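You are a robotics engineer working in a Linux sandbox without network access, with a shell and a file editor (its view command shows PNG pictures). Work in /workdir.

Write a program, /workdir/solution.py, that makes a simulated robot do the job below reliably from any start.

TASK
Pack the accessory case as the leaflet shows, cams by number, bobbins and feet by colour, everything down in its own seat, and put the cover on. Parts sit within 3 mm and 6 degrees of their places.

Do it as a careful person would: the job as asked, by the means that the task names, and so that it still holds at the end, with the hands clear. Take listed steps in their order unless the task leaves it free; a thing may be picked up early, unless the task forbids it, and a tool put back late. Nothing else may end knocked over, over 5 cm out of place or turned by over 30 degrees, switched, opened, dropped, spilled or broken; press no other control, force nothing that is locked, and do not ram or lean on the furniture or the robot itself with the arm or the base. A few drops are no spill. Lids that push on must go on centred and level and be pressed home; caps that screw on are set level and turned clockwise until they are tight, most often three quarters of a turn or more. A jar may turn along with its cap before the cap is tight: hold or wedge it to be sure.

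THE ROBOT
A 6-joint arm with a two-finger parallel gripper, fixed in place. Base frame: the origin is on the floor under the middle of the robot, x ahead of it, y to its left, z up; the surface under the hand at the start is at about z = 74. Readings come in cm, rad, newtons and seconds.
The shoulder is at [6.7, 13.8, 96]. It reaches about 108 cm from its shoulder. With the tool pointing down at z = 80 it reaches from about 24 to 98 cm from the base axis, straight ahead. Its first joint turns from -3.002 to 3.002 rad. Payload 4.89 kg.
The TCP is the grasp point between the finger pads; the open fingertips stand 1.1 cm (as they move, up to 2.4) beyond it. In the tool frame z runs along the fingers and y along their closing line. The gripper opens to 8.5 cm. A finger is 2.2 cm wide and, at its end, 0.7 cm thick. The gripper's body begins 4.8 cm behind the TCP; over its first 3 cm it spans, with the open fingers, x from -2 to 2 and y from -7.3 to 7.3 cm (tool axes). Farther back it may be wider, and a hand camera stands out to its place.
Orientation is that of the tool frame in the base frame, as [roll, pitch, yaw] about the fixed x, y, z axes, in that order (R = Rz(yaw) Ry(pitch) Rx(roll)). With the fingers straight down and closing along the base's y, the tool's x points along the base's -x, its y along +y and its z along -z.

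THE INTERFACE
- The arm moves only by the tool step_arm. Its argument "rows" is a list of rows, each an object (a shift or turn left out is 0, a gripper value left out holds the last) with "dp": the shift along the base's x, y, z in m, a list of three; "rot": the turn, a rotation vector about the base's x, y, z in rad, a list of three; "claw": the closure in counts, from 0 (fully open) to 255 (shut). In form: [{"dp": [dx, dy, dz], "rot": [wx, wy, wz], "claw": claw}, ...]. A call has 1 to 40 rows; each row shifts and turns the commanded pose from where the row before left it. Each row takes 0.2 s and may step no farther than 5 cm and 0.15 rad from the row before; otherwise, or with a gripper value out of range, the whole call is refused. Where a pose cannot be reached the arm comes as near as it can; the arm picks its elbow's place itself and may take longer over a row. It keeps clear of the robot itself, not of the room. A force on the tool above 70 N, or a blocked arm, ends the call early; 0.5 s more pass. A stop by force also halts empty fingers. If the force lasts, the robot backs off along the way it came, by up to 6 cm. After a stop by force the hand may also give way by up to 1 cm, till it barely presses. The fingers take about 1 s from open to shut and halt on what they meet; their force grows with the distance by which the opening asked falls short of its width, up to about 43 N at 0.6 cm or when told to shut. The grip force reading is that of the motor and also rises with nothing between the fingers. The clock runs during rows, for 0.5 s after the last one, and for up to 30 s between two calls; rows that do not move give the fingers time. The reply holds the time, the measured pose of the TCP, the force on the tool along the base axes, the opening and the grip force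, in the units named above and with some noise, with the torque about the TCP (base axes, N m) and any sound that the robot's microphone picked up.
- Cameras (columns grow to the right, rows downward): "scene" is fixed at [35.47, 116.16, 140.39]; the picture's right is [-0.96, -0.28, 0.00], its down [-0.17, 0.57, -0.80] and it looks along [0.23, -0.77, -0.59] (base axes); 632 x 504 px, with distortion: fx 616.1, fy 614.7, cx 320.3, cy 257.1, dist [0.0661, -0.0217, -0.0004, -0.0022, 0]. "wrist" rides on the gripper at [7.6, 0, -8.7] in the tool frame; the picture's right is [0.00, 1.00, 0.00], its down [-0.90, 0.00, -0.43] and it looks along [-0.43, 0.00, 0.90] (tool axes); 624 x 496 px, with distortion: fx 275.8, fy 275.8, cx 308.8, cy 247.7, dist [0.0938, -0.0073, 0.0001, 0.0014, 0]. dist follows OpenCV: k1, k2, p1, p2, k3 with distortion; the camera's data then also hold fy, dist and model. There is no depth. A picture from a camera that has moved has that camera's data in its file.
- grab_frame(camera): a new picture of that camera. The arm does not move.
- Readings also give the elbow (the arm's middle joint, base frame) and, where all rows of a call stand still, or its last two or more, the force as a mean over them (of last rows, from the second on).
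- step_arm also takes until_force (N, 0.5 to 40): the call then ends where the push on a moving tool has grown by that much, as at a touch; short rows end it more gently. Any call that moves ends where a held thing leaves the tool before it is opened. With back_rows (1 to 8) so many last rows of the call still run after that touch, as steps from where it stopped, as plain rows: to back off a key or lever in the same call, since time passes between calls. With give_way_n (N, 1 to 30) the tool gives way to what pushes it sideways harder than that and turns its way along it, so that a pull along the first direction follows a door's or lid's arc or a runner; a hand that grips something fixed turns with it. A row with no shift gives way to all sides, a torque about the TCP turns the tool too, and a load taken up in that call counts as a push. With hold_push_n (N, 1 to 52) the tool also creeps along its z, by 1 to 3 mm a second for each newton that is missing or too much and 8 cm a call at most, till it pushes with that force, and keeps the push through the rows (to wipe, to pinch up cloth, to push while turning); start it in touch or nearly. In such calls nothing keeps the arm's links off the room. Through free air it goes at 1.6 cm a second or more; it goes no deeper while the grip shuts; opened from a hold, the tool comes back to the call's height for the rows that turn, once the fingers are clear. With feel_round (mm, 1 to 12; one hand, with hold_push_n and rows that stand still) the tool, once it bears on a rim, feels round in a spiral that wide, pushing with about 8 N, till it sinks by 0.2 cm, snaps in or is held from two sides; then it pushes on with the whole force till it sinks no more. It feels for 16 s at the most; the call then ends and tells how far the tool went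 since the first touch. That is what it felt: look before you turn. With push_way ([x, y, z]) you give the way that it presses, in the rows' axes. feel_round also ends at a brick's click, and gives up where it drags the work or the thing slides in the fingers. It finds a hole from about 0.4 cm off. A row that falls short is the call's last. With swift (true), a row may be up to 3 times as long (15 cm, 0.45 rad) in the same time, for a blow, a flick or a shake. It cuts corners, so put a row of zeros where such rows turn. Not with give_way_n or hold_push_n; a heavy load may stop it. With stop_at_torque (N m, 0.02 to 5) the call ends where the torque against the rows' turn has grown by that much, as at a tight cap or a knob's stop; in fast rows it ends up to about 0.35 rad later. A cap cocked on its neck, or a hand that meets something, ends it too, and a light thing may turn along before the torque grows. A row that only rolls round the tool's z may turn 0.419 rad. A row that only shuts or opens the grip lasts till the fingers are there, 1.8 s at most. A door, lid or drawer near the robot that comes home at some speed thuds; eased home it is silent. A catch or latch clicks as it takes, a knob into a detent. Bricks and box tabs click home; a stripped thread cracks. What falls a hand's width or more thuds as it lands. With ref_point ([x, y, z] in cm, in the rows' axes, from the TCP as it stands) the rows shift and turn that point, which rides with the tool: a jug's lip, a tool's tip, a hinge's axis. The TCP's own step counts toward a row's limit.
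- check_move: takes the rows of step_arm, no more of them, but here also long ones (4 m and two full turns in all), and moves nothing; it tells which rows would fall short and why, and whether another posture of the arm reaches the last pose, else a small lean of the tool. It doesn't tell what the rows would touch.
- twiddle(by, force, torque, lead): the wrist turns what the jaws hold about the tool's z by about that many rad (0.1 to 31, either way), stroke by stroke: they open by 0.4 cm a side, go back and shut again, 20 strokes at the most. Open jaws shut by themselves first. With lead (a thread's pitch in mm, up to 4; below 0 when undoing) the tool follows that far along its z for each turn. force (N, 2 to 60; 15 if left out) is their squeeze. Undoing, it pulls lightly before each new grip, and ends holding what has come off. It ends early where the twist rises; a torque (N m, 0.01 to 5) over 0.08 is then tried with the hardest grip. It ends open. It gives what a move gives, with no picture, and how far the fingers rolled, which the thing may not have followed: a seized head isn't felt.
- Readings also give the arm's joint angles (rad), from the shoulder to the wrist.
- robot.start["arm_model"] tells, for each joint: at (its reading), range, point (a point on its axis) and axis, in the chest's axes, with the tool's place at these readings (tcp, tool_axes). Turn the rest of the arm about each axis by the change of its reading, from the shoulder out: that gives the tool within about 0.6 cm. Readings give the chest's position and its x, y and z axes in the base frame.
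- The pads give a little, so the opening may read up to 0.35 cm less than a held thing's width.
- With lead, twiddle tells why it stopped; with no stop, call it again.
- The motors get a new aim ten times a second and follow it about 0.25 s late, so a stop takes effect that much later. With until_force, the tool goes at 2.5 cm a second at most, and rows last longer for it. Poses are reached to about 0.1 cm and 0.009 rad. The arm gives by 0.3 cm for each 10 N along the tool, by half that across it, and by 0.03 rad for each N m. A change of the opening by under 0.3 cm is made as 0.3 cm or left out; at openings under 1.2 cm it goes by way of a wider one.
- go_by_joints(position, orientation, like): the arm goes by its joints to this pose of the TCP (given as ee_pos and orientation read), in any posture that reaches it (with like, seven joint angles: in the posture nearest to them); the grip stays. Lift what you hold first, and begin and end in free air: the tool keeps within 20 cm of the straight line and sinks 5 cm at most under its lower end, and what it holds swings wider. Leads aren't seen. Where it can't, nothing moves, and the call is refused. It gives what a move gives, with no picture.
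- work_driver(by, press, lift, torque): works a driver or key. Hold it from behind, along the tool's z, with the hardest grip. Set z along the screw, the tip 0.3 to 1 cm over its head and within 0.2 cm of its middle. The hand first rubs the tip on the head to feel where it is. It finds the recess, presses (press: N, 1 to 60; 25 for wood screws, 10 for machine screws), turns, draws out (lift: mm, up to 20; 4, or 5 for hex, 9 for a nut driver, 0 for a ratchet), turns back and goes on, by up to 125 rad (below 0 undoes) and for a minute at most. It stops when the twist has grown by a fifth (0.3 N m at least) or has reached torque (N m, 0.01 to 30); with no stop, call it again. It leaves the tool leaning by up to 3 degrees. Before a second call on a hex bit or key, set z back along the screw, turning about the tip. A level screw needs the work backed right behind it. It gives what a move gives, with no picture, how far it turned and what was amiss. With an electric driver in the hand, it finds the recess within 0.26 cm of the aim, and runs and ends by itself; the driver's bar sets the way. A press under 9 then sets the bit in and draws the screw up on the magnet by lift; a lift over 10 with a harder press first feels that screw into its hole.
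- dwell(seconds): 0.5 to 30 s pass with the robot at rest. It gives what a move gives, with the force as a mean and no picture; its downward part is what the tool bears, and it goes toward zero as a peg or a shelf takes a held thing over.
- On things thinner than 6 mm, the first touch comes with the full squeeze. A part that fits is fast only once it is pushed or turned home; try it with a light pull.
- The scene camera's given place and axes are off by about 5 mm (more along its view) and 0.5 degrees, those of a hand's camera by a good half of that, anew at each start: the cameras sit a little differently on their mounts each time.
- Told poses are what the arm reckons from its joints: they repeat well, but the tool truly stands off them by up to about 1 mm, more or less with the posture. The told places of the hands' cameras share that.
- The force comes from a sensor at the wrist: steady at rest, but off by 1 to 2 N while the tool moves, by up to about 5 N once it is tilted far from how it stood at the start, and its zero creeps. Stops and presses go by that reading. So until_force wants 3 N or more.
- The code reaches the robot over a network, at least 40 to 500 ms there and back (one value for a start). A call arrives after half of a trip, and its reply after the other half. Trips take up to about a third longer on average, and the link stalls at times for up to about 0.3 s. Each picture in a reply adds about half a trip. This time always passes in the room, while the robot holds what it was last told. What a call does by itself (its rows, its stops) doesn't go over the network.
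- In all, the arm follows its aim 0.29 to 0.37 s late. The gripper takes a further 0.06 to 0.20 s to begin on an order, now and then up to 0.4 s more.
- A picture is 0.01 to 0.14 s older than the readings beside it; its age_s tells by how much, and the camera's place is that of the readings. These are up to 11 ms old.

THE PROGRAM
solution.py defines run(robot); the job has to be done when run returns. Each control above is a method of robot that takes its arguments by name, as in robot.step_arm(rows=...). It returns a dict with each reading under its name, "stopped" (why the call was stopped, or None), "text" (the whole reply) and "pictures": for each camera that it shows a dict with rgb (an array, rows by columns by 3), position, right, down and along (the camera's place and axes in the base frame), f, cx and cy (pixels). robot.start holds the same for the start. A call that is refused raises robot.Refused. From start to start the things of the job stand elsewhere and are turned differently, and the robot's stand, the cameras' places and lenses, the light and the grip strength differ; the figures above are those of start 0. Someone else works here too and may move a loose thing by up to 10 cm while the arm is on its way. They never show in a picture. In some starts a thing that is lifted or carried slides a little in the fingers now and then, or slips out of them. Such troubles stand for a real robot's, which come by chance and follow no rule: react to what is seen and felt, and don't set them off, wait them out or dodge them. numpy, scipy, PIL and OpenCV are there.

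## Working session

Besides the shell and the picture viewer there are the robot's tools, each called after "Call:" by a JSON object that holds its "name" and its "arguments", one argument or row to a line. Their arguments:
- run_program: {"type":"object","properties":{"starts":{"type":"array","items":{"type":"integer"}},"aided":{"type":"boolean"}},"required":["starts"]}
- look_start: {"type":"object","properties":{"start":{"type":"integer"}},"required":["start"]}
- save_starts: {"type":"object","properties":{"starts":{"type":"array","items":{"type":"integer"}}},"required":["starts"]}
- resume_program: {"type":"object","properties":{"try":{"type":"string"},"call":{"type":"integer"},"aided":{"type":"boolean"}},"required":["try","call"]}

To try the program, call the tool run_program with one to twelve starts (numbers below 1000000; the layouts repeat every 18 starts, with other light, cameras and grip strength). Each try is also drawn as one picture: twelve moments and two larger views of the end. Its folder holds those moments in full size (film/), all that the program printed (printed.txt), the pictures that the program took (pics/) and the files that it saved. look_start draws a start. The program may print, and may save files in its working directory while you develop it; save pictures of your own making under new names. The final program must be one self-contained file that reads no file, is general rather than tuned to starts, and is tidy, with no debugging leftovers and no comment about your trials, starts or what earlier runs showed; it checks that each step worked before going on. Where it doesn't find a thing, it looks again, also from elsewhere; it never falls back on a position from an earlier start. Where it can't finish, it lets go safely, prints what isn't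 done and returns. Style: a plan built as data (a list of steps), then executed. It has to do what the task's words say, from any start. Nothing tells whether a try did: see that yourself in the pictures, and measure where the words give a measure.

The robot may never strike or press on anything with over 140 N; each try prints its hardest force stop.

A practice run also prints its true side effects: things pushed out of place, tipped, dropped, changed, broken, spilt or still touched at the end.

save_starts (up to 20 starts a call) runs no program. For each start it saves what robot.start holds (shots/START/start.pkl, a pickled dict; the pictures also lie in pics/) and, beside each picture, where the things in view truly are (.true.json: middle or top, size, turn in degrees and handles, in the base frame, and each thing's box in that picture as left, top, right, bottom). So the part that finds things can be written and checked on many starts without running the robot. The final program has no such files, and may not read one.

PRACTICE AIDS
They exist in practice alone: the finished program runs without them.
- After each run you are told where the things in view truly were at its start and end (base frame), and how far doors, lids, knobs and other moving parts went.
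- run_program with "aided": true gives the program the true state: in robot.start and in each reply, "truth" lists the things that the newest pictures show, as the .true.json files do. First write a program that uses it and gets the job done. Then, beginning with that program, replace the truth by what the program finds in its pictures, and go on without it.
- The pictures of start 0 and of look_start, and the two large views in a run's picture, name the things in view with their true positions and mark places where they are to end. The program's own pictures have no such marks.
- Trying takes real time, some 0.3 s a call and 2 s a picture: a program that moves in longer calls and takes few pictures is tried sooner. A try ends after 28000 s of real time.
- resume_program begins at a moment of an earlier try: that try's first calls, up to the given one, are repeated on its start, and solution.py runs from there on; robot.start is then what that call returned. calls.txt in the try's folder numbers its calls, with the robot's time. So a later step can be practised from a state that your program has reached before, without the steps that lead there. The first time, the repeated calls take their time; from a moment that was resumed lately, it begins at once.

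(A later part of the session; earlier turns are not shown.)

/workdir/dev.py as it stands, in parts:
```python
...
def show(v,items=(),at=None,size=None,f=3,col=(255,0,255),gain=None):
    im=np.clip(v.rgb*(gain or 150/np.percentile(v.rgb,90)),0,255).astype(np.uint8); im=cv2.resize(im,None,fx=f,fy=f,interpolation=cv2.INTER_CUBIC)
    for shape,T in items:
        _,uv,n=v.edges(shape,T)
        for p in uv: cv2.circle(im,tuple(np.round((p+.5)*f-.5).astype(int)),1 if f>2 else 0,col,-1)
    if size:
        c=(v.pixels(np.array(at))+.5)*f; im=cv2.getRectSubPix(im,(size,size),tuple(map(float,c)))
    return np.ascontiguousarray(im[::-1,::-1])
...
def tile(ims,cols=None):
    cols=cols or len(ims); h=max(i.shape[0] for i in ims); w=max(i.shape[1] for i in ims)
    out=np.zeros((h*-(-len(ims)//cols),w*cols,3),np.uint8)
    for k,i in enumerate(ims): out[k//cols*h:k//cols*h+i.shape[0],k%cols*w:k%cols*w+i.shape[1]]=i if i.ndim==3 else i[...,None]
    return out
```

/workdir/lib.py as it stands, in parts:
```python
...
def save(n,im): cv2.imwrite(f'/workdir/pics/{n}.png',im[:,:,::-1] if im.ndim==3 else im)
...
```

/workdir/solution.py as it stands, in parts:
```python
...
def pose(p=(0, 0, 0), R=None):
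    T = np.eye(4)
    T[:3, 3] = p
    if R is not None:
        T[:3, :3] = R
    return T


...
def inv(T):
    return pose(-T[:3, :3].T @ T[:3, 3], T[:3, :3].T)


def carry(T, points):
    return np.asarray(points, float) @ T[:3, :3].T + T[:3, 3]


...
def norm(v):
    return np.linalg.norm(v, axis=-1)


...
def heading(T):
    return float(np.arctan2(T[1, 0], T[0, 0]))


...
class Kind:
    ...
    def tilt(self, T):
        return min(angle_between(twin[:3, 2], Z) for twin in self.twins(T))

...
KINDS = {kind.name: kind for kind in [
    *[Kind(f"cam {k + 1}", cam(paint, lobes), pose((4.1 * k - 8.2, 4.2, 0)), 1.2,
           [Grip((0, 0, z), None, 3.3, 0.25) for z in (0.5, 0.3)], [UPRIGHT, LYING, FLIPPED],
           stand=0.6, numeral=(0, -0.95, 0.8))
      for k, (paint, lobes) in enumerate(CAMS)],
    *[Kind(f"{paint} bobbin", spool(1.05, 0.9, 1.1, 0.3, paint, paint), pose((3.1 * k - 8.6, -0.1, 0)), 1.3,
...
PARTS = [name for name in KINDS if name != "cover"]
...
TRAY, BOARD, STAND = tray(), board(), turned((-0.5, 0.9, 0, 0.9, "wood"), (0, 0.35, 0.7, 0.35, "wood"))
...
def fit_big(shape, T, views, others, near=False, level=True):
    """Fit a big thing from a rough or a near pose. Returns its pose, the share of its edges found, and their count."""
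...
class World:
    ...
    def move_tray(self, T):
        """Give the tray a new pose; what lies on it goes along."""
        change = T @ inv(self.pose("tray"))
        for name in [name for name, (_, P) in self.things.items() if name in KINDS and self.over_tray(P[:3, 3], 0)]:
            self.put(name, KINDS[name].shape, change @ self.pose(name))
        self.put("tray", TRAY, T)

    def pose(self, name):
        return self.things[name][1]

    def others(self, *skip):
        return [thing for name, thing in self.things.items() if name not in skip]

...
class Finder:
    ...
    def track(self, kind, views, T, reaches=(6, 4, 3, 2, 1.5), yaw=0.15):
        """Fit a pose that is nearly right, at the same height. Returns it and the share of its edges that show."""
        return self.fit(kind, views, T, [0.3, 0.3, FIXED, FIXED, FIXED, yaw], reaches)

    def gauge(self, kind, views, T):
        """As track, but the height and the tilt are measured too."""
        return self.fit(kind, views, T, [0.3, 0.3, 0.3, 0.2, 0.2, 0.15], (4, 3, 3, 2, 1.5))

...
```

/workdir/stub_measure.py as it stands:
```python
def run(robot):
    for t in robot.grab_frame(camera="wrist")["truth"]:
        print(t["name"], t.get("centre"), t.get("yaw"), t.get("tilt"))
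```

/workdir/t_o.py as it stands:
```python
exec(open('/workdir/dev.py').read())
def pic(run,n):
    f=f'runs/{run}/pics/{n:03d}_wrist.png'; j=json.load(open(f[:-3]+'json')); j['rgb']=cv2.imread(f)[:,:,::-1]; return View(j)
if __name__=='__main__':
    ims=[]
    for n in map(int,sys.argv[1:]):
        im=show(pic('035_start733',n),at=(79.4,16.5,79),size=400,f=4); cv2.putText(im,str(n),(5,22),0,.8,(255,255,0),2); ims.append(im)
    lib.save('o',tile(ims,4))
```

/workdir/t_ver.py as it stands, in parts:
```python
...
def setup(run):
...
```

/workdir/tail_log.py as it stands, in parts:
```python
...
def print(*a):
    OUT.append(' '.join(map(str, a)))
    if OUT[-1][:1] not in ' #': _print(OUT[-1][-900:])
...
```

View /workdir/pics/end_a.png

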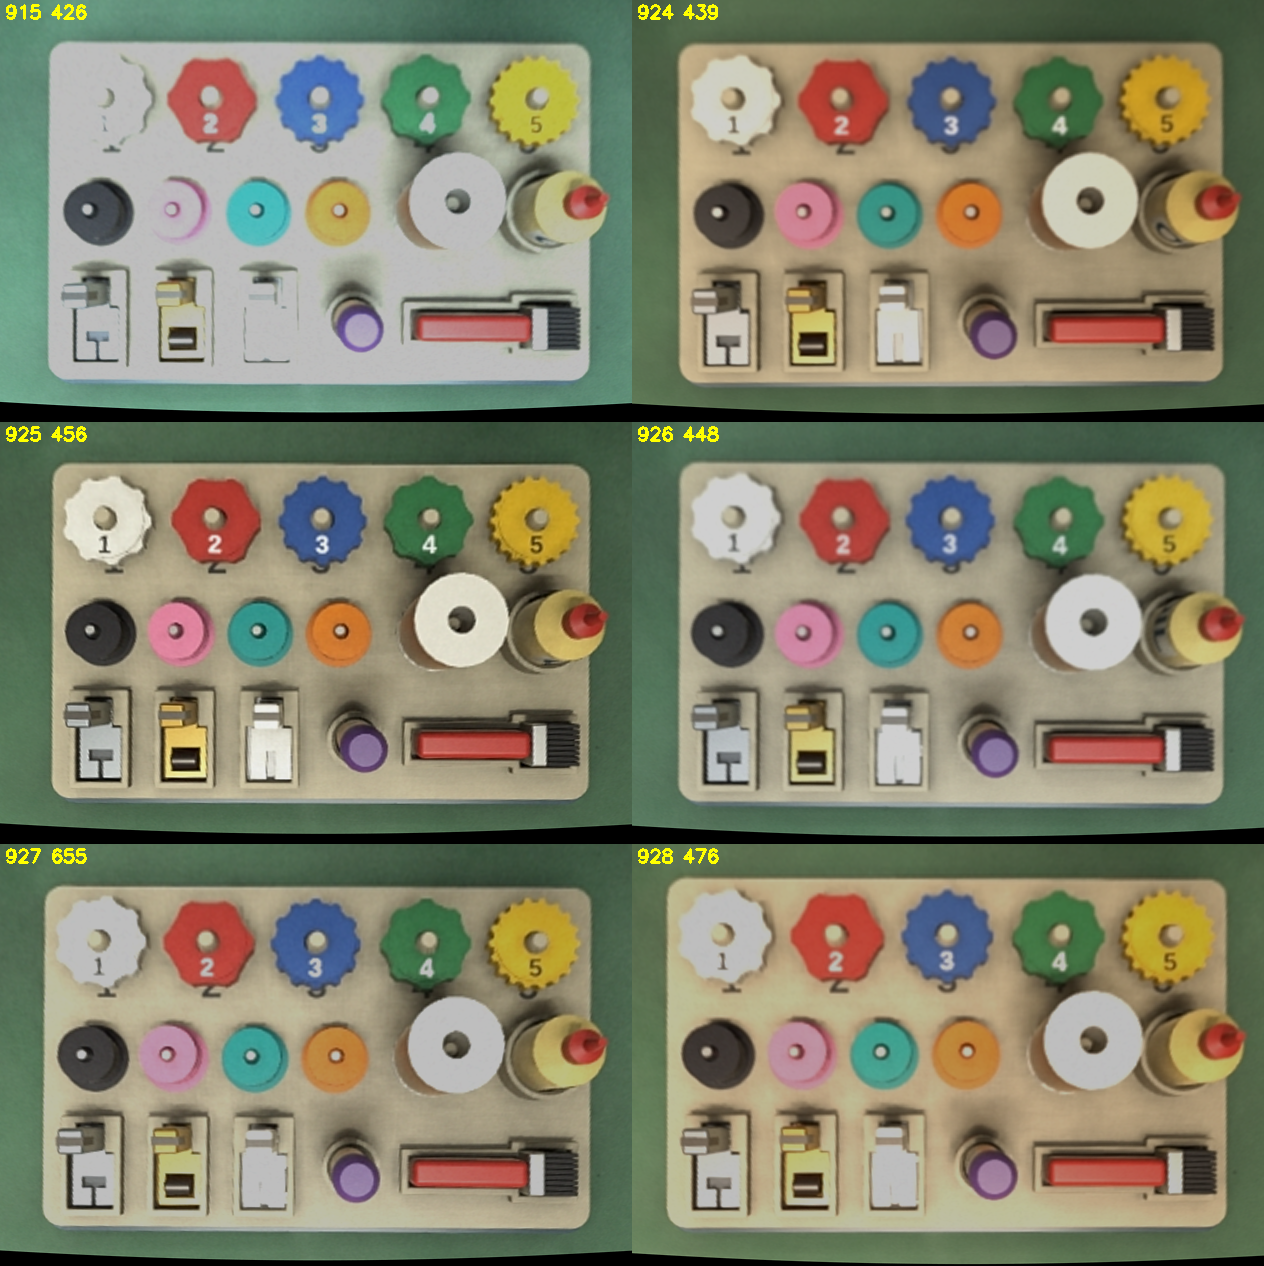

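View /workdir/pics/end_b.png

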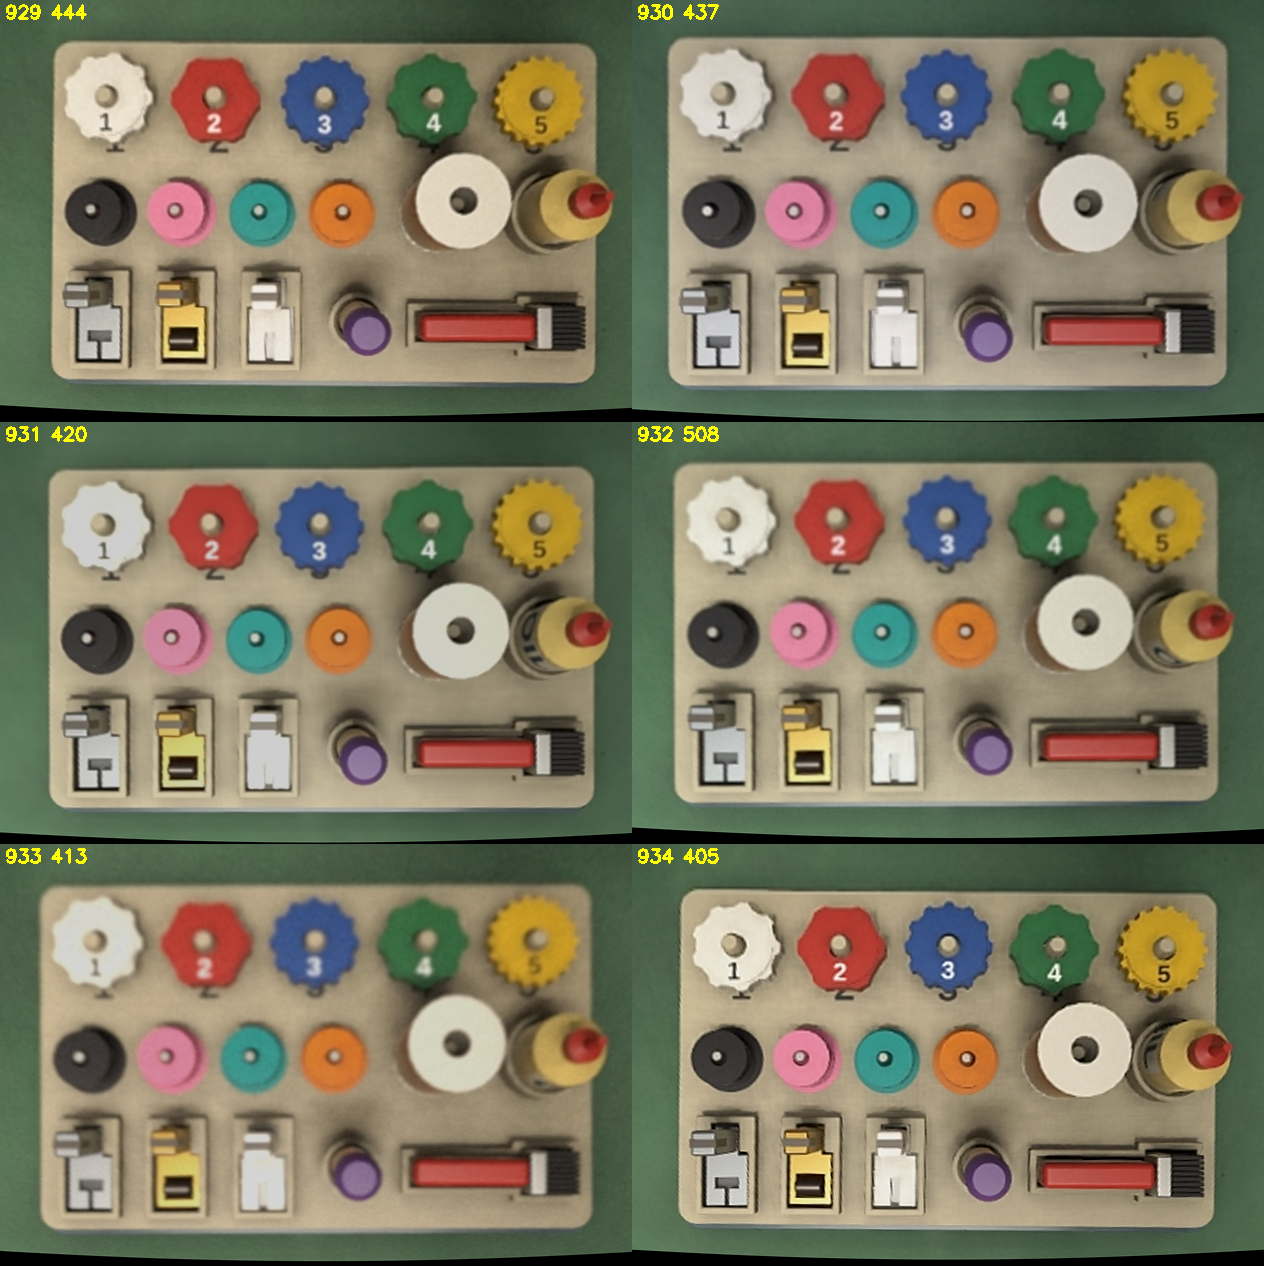

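```bash
cd /workdir && export OMP_NUM_THREADS=1 OPENBLAS_NUM_THREADS=1 && cat > t_meas.py <<'EOF'
__name__='x'
exec(open('/workdir/t_ver.py').read())
for run in sys.argv[1:]:
    f,w,trs,sh=setup(run)
    if not trs: print(run,'none'); continue
    views=trs[-1]; T,share,count=fit_big(TRAY,w.pose('tray'),views,w.others('board','tray'),near=True); w.move_tray(T)
    rows=[]
    for k in PARTS:
        K=KINDS[k]; S,s=f.track(K,views,w.pose(k),(3,2,1.5)); R=inv(T)@S
        off=norm((carry(R,K.shape.middle)-carry(K.seat,K.shape.middle))[:2])*10
        G,g=f.gauge(K,views,w.pose(k)); dz=(carry(inv(T)@G,K.shape.middle)-carry(K.seat,K.shape.middle))[2]*10
        rows.append((k,off,0 if K.spins else abs(np.degrees(heading(R))),abs(dz),np.degrees(K.tilt(G))))
    print(run,[v.n for v in views],' | '.join('%s %.1f (%s)'%(lab,max(r[i] for r in rows),max(rows,key=lambda r:r[i])[0]) for i,lab in ((1,'aside mm'),(2,'turn deg'),(3,'height mm'),(4,'tilt deg'))),flush=True)
    if '915' in run:
        lib.save('o',tile([show(v,at=T[:3,3],size=900,f=3,gain=1) for v in views[:2]],2))
EOF
R=($(ls runs | grep "^044_start")); (python t_meas.py ${R[@]:0:6} > /tmp/m1.txt 2>&1 &); python t_meas.py ${R[@]:6:6} > /tmp/m2.txt 2>&1; sleep 8; cat /tmp/m1.txt /tmp/m2.txt; md5sum solution.py runs/044_start934/solution.py; awk 'length>120' solution.py | wc -l; grep -nE "open\(|pickle|truth|DEV|TODO|debug|start ?[0-9]" solution.py; grep -n "print(" solution.py; wc -l solution.py; python - <<'EOF'
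import ast,re
s=open('/workdir/solution.py').read(); t=ast.parse(s)
names={n.name for n in ast.walk(t) if isinstance(n,(ast.FunctionDef,ast.ClassDef))}
print('unused:',[n for n in names if len(re.findall(r'\b'+n+r'\b',s))<2 and not n.startswith('__')])
EOF
head -30 solution.py
```

```text
044_start915 [422, 424, 426] aside mm 0.7 (orange bobbin) | turn deg 1.6 (cam 4) | height mm 0.7 (white foot) | tilt deg 5.2 (cam 1)
044_start924 [435, 437, 439] aside mm 0.8 (white foot) | turn deg 0.3 (grey foot) | height mm 1.1 (white foot) | tilt deg 4.7 (brush)
044_start925 [452, 454, 456] aside mm 0.8 (reel) | turn deg 1.4 (cam 1) | height mm 1.5 (grey foot) | tilt deg 4.2 (brush)
044_start926 [442, 444, 448] aside mm 0.8 (reel) | turn deg 0.8 (white foot) | height mm 1.1 (grey foot) | tilt deg 3.5 (brush)
044_start927 [650, 652, 655] aside mm 0.9 (brush) | turn deg 0.5 (brass foot) | height mm 1.6 (grey foot) | tilt deg 2.9 (brush)
044_start928 [472, 474, 476] aside mm 0.9 (reel) | turn deg 1.1 (brass foot) | height mm 0.7 (grey foot) | tilt deg 4.9 (brush)
044_start929 [440, 442, 444] aside mm 1.0 (brass foot) | turn deg 2.4 (cam 4) | height mm 1.1 (brush) | tilt deg 2.8 (brush)
044_start930 [431, 433, 437] aside mm 0.8 (brush) | turn deg 0.9 (white foot) | height mm 0.8 (grey foot) | tilt deg 5.1 (brush)
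044_start931 [415, 417, 420] aside mm 0.8 (reel) | turn deg 1.1 (white foot) | height mm 0.6 (brush) | tilt deg 3.4 (brush)
044_start932 [501, 506, 508] aside mm 0.6 (cam 3) | turn deg 1.4 (brass foot) | height mm 1.1 (reel) | tilt deg 3.6 (brush)
044_start933 [409, 411, 413] aside mm 0.9 (reel) | turn deg 1.4 (brass foot) | height mm 1.7 (black bobbin) | tilt deg 9.4 (black bobbin)
044_start934 [401, 403, 405] aside mm 0.7 (cam 3) | turn deg 0.7 (grey foot) | height mm 0.6 (grey foot) | tilt deg 6.1 (brush)
3252b78f38221714b5eb3350c7a62fea  solution.py
3252b78f38221714b5eb3350c7a62fea  runs/044_start934/solution.py
0
1889:                print(f"{name}: {trouble}")
2241:            print(f"{kind.name}: {trouble}")
2329:            print(f"Could not {step.title}: {trouble}")
2331:    print("Not done: " + ", ".join(left) if left else "The case is packed and its cover is on.")
2331 solution.py
unused: ['run']
"""Pack the sewing accessory case as its leaflet shows and put the cover on.

Lengths are in cm and angles in rad; a pose is a 4x4 matrix. Every thing is a small solid model
that is fitted to the edges in the hand camera's pictures. PLAN lists the steps, Packer does them.
"""
import contextlib
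import itertools
from collections import Counter, defaultdict
from dataclasses import dataclass
from functools import cached_property, lru_cache

import cv2
import numpy as np
from scipy import ndimage
from scipy.spatial import ConvexHull
from scipy.spatial.transform import Rotation

# ------------------------------------------------------------------------------------- geometry

X, Y, Z = np.eye(3)
FIXED = 1e-6


def pose(p=(0, 0, 0), R=None):
    T = np.eye(4)
    T[:3, 3] = p
    if R is not None:
        T[:3, :3] = R
    return T
```

View /workdir/pics/o.png

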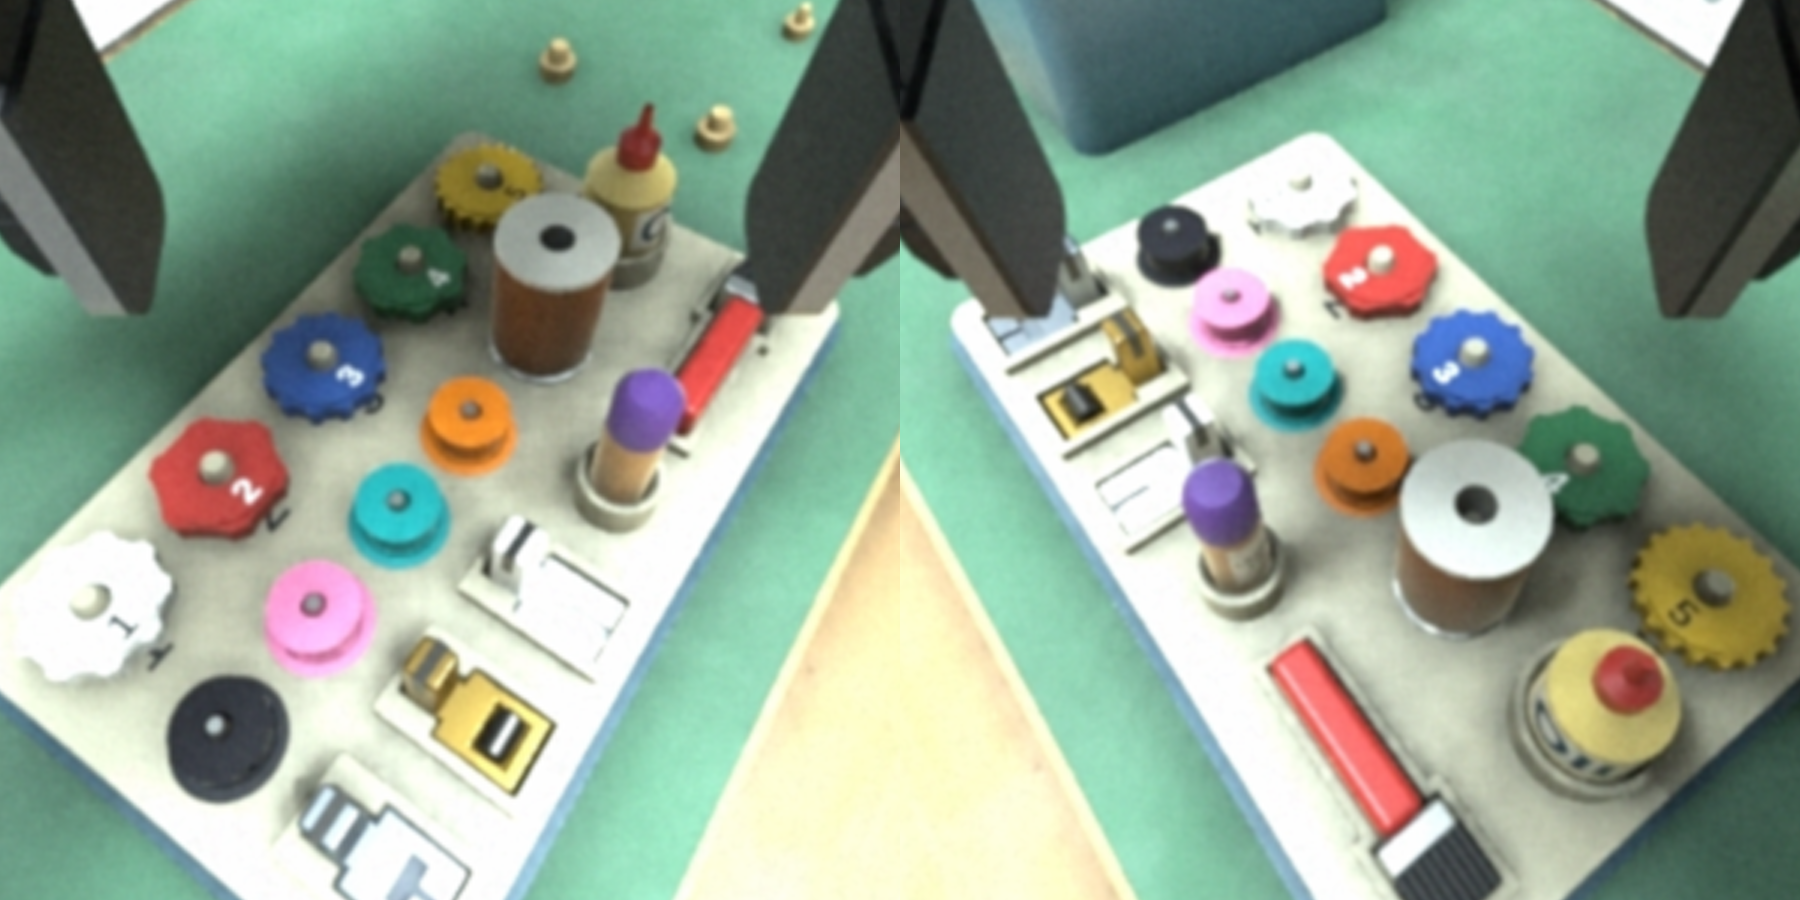

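```bash
cd /workdir && for s in 933 934; do python - <<EOF
import glob,os
pics=sorted(int(os.path.basename(f).split('_')[0]) for f in glob.glob('runs/044_start$s/pics/*_wrist.png'))[1:]
grabs=[l.split()[0] for l in open('runs/044_start$s/calls.txt') if 'grab_frame' in l]
print($s,len(pics),len(grabs),dict(list(zip(pics,grabs))[-9:]))
EOF
done; cmp solution.py final_candidate_6.py && cp stub_measure.py solution.py
```

```text
933 90 90 {406: '360', 409: '363', 411: '365', 413: '367', 416: '370', 420: '374', 424: '377', 437: '390', 439: '392'}
934 84 84 {397: '354', 401: '357', 403: '359', 405: '361', 408: '364', 412: '368', 417: '373', 429: '384', 431: '386'}
```

Call:
{"name": "resume_program", "arguments": {
  "try": "044_start933",
  "call": 367,
  "aided": true
}}

```text
start 933: the program ran to its end; ended at 769 s after 1 calls; force stops 0; side effects: none; picture: runs/045_start933/film.png
truly, at the start (base frame, cm): stitch cam middle [81.0, 5.5, 76.2], turned -90.0 degrees; stitch cam middle [74.5, 12.5, 76.2], turned -90.0 degrees; stitch cam middle [74.5, -1.5, 76.2], turned -90.0 degrees; stitch cam middle [68.0, 5.5, 76.2], turned -90.0 degrees; stitch cam middle [81.0, 12.5, 76.2], turned -90.0 degrees; wound bobbin middle [68.0, -1.5, 76.2], turned -90.0 degrees; wound bobbin middle [68.0, 12.5, 76.2], turned -90.0 degrees; wound bobbin middle [81.0, -1.5, 76.2], turned -90.0 degrees; wound bobbin middle [74.5, 5.5, 76.2], turned -90.0 degrees; zigzag foot middle [60.9, 40.1, 75.2], turned -141.0 degrees; roller foot middle [70.4, 50.1, 76.4], turned 90.0 degrees; glide foot middle [60.5, 30.4, 75.2], turned -7.0 degrees; waxed thread reel middle [90.9, 16.2, 77.3], turned -179.0 degrees; oiler middle [92.4, 3.9, 77.8], turned -70.0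 degrees; needle tube middle [86.4, -2.5, 77.7], turned 31.0 degrees; race brush middle [65.4, 56.3, 75.9], turned 7.0 degrees
truly, at the end (base frame, cm): stitch cam middle [78.8, 37.2, 77.2], turned -90.0 degrees; stitch cam middle [78.7, 33.1, 77.2], turned -90.0 degrees; stitch cam middle [78.7, 29.0, 77.2], turned -90.0 degrees; stitch cam middle [78.7, 25.0, 77.2], turned -89.0 degrees; stitch cam middle [78.8, 20.8, 77.2], turned -90.0 degrees; wound bobbin middle [74.4, 37.6, 77.3], turned -120.0 degrees; wound bobbin middle [74.4, 34.5, 77.3], turned -15.0 degrees; wound bobbin middle [74.5, 31.4, 77.3], turned -90.0 degrees; wound bobbin middle [74.4, 28.3, 77.3], turned -90.0 degrees; zigzag foot middle [70.3, 37.6, 78.0], turned -90.0 degrees; roller foot middle [70.3, 34.2, 78.0], turned -90.0 degrees; glide foot middle [70.2, 31.0, 78.0], turned -90.0 degrees; waxed thread reel middle [74.5, 24.6, 78.9], turned -179.0 degrees; oiler middle [74.4, 20.5, 79.4], turned -70.0 degrees; needle tube middle [70.4, 27.7, 79.3], turned 31.0 degrees; race brush middle [70.2, 22.4, 77.5], turned -91.0 degrees
stitch cam [78.8, 37.2, 77.2] -90.0 0
stitch cam [78.7, 33.1, 77.2] -90.0 0
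stitch cam [78.7, 29.0, 77.2] -90.0 0
stitch cam [78.7, 25.0, 77.2] -89.0 0
stitch cam [78.8, 20.8, 77.2] -90.0 0
wound bobbin [74.4, 37.6, 77.3] -120.0 0
wound bobbin [74.4, 34.5, 77.3] -15.0 0
wound bobbin [74.5, 31.4, 77.3] -90.0 0
wound bobbin [74.4, 28.3, 77.3] -90.0 0
zigzag foot [70.3, 37.6, 78.0] -90.0 0
roller foot [70.3, 34.2, 78.0] -90.0 0
glide foot [70.2, 31.0, 78.0] -90.0 0
waxed thread reel [74.5, 24.6, 78.9] -179.0 0
oiler [74.4, 20.5, 79.4] -70.0 0
needle tube [70.4, 27.7, 79.3] 31.0 0
race brush [70.2, 22.4, 77.5] -91.0 0
```

Call:
{"name": "resume_program", "arguments": {
  "try": "044_start934",
  "call": 361,
  "aided": true
}}

```text
start 934: the program ran to its end; ended at 682 s after 1 calls; force stops 0; side effects: none; picture: runs/046_start934/film.png
truly, at the start (base frame, cm): stitch cam middle [71.0, -4.5, 76.2], turned -90.0 degrees; stitch cam middle [64.5, 2.5, 76.2], turned -90.0 degrees; stitch cam middle [64.5, -11.5, 76.2], turned -90.0 degrees; stitch cam middle [58.0, -4.5, 76.2], turned -90.0 degrees; stitch cam middle [71.0, 2.5, 76.2], turned -90.0 degrees; wound bobbin middle [58.0, -11.5, 76.2], turned -90.0 degrees; wound bobbin middle [58.0, 2.5, 76.2], turned -90.0 degrees; wound bobbin middle [71.0, -11.5, 76.2], turned -90.0 degrees; wound bobbin middle [64.5, -4.5, 76.2], turned -90.0 degrees; zigzag foot middle [51.6, 33.5, 75.2], turned -17.0 degrees; roller foot middle [60.3, 56.7, 76.4], turned -73.0 degrees; glide foot middle [49.9, 8.5, 75.2], turned -81.0 degrees; waxed thread reel middle [77.4, 3.0, 77.3], turned 83.0 degrees; oiler middle [72.6, -16.3, 77.8], turned 138.0 degrees; needle tube middle [64.5, -16.6, 77.7], turned -162.0 degrees; race brush middle [56.7, 49.9, 75.9], turned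 -121.0 degrees
truly, at the end (base frame, cm): stitch cam middle [68.7, 27.2, 77.2], turned -90.0 degrees; stitch cam middle [68.7, 23.1, 77.2], turned -90.0 degrees; stitch cam middle [68.8, 19.0, 77.2], turned -90.0 degrees; stitch cam middle [68.7, 14.9, 77.2], turned -90.0 degrees; stitch cam middle [68.7, 10.8, 77.2], turned -90.0 degrees; wound bobbin middle [64.4, 27.6, 77.3], turned -120.0 degrees; wound bobbin middle [64.4, 24.5, 77.3], turned -15.0 degrees; wound bobbin middle [64.4, 21.4, 77.3], turned -90.0 degrees; wound bobbin middle [64.4, 18.3, 77.3], turned -90.0 degrees; zigzag foot middle [60.2, 27.6, 78.0], turned -89.0 degrees; roller foot middle [60.3, 24.3, 78.0], turned -90.0 degrees; glide foot middle [60.2, 21.0, 78.0], turned -90.0 degrees; waxed thread reel middle [64.4, 14.6, 78.9], turned 82.0 degrees; oiler middle [64.4, 10.5, 79.4], turned 138.0 degrees; needle tube middle [60.3, 17.7, 79.3], turned -162.0 degrees; race brush middle [60.1, 12.4, 77.5], turned -90.0 degrees
stitch cam [68.7, 27.2, 77.2] -90.0 0
stitch cam [68.7, 23.1, 77.2] -90.0 0
stitch cam [68.8, 19.0, 77.2] -90.0 0
stitch cam [68.7, 14.9, 77.2] -90.0 0
stitch cam [68.7, 10.8, 77.2] -90.0 0
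wound bobbin [64.4, 27.6, 77.3] -120.0 0
wound bobbin [64.4, 24.5, 77.3] -15.0 0
wound bobbin [64.4, 21.4, 77.3] -90.0 0
wound bobbin [64.4, 18.3, 77.3] -90.0 0
zigzag foot [60.2, 27.6, 78.0] -89.0 0
roller foot [60.3, 24.3, 78.0] -90.0 0
glide foot [60.2, 21.0, 78.0] -90.0 0
waxed thread reel [64.4, 14.6, 78.9] 82.0 0
oiler [64.4, 10.5, 79.4] 138.0 0
needle tube [60.3, 17.7, 79.3] -162.0 0
race brush [60.1, 12.4, 77.5] -90.0 0
```

```bash
cd /workdir && cp final_candidate_6.py solution.py && md5sum solution.py runs/044_start934/solution.py && python -c "import solution"
```

```text
3252b78f38221714b5eb3350c7a62fea  solution.py
3252b78f38221714b5eb3350c7a62fea  runs/044_start934/solution.py
```

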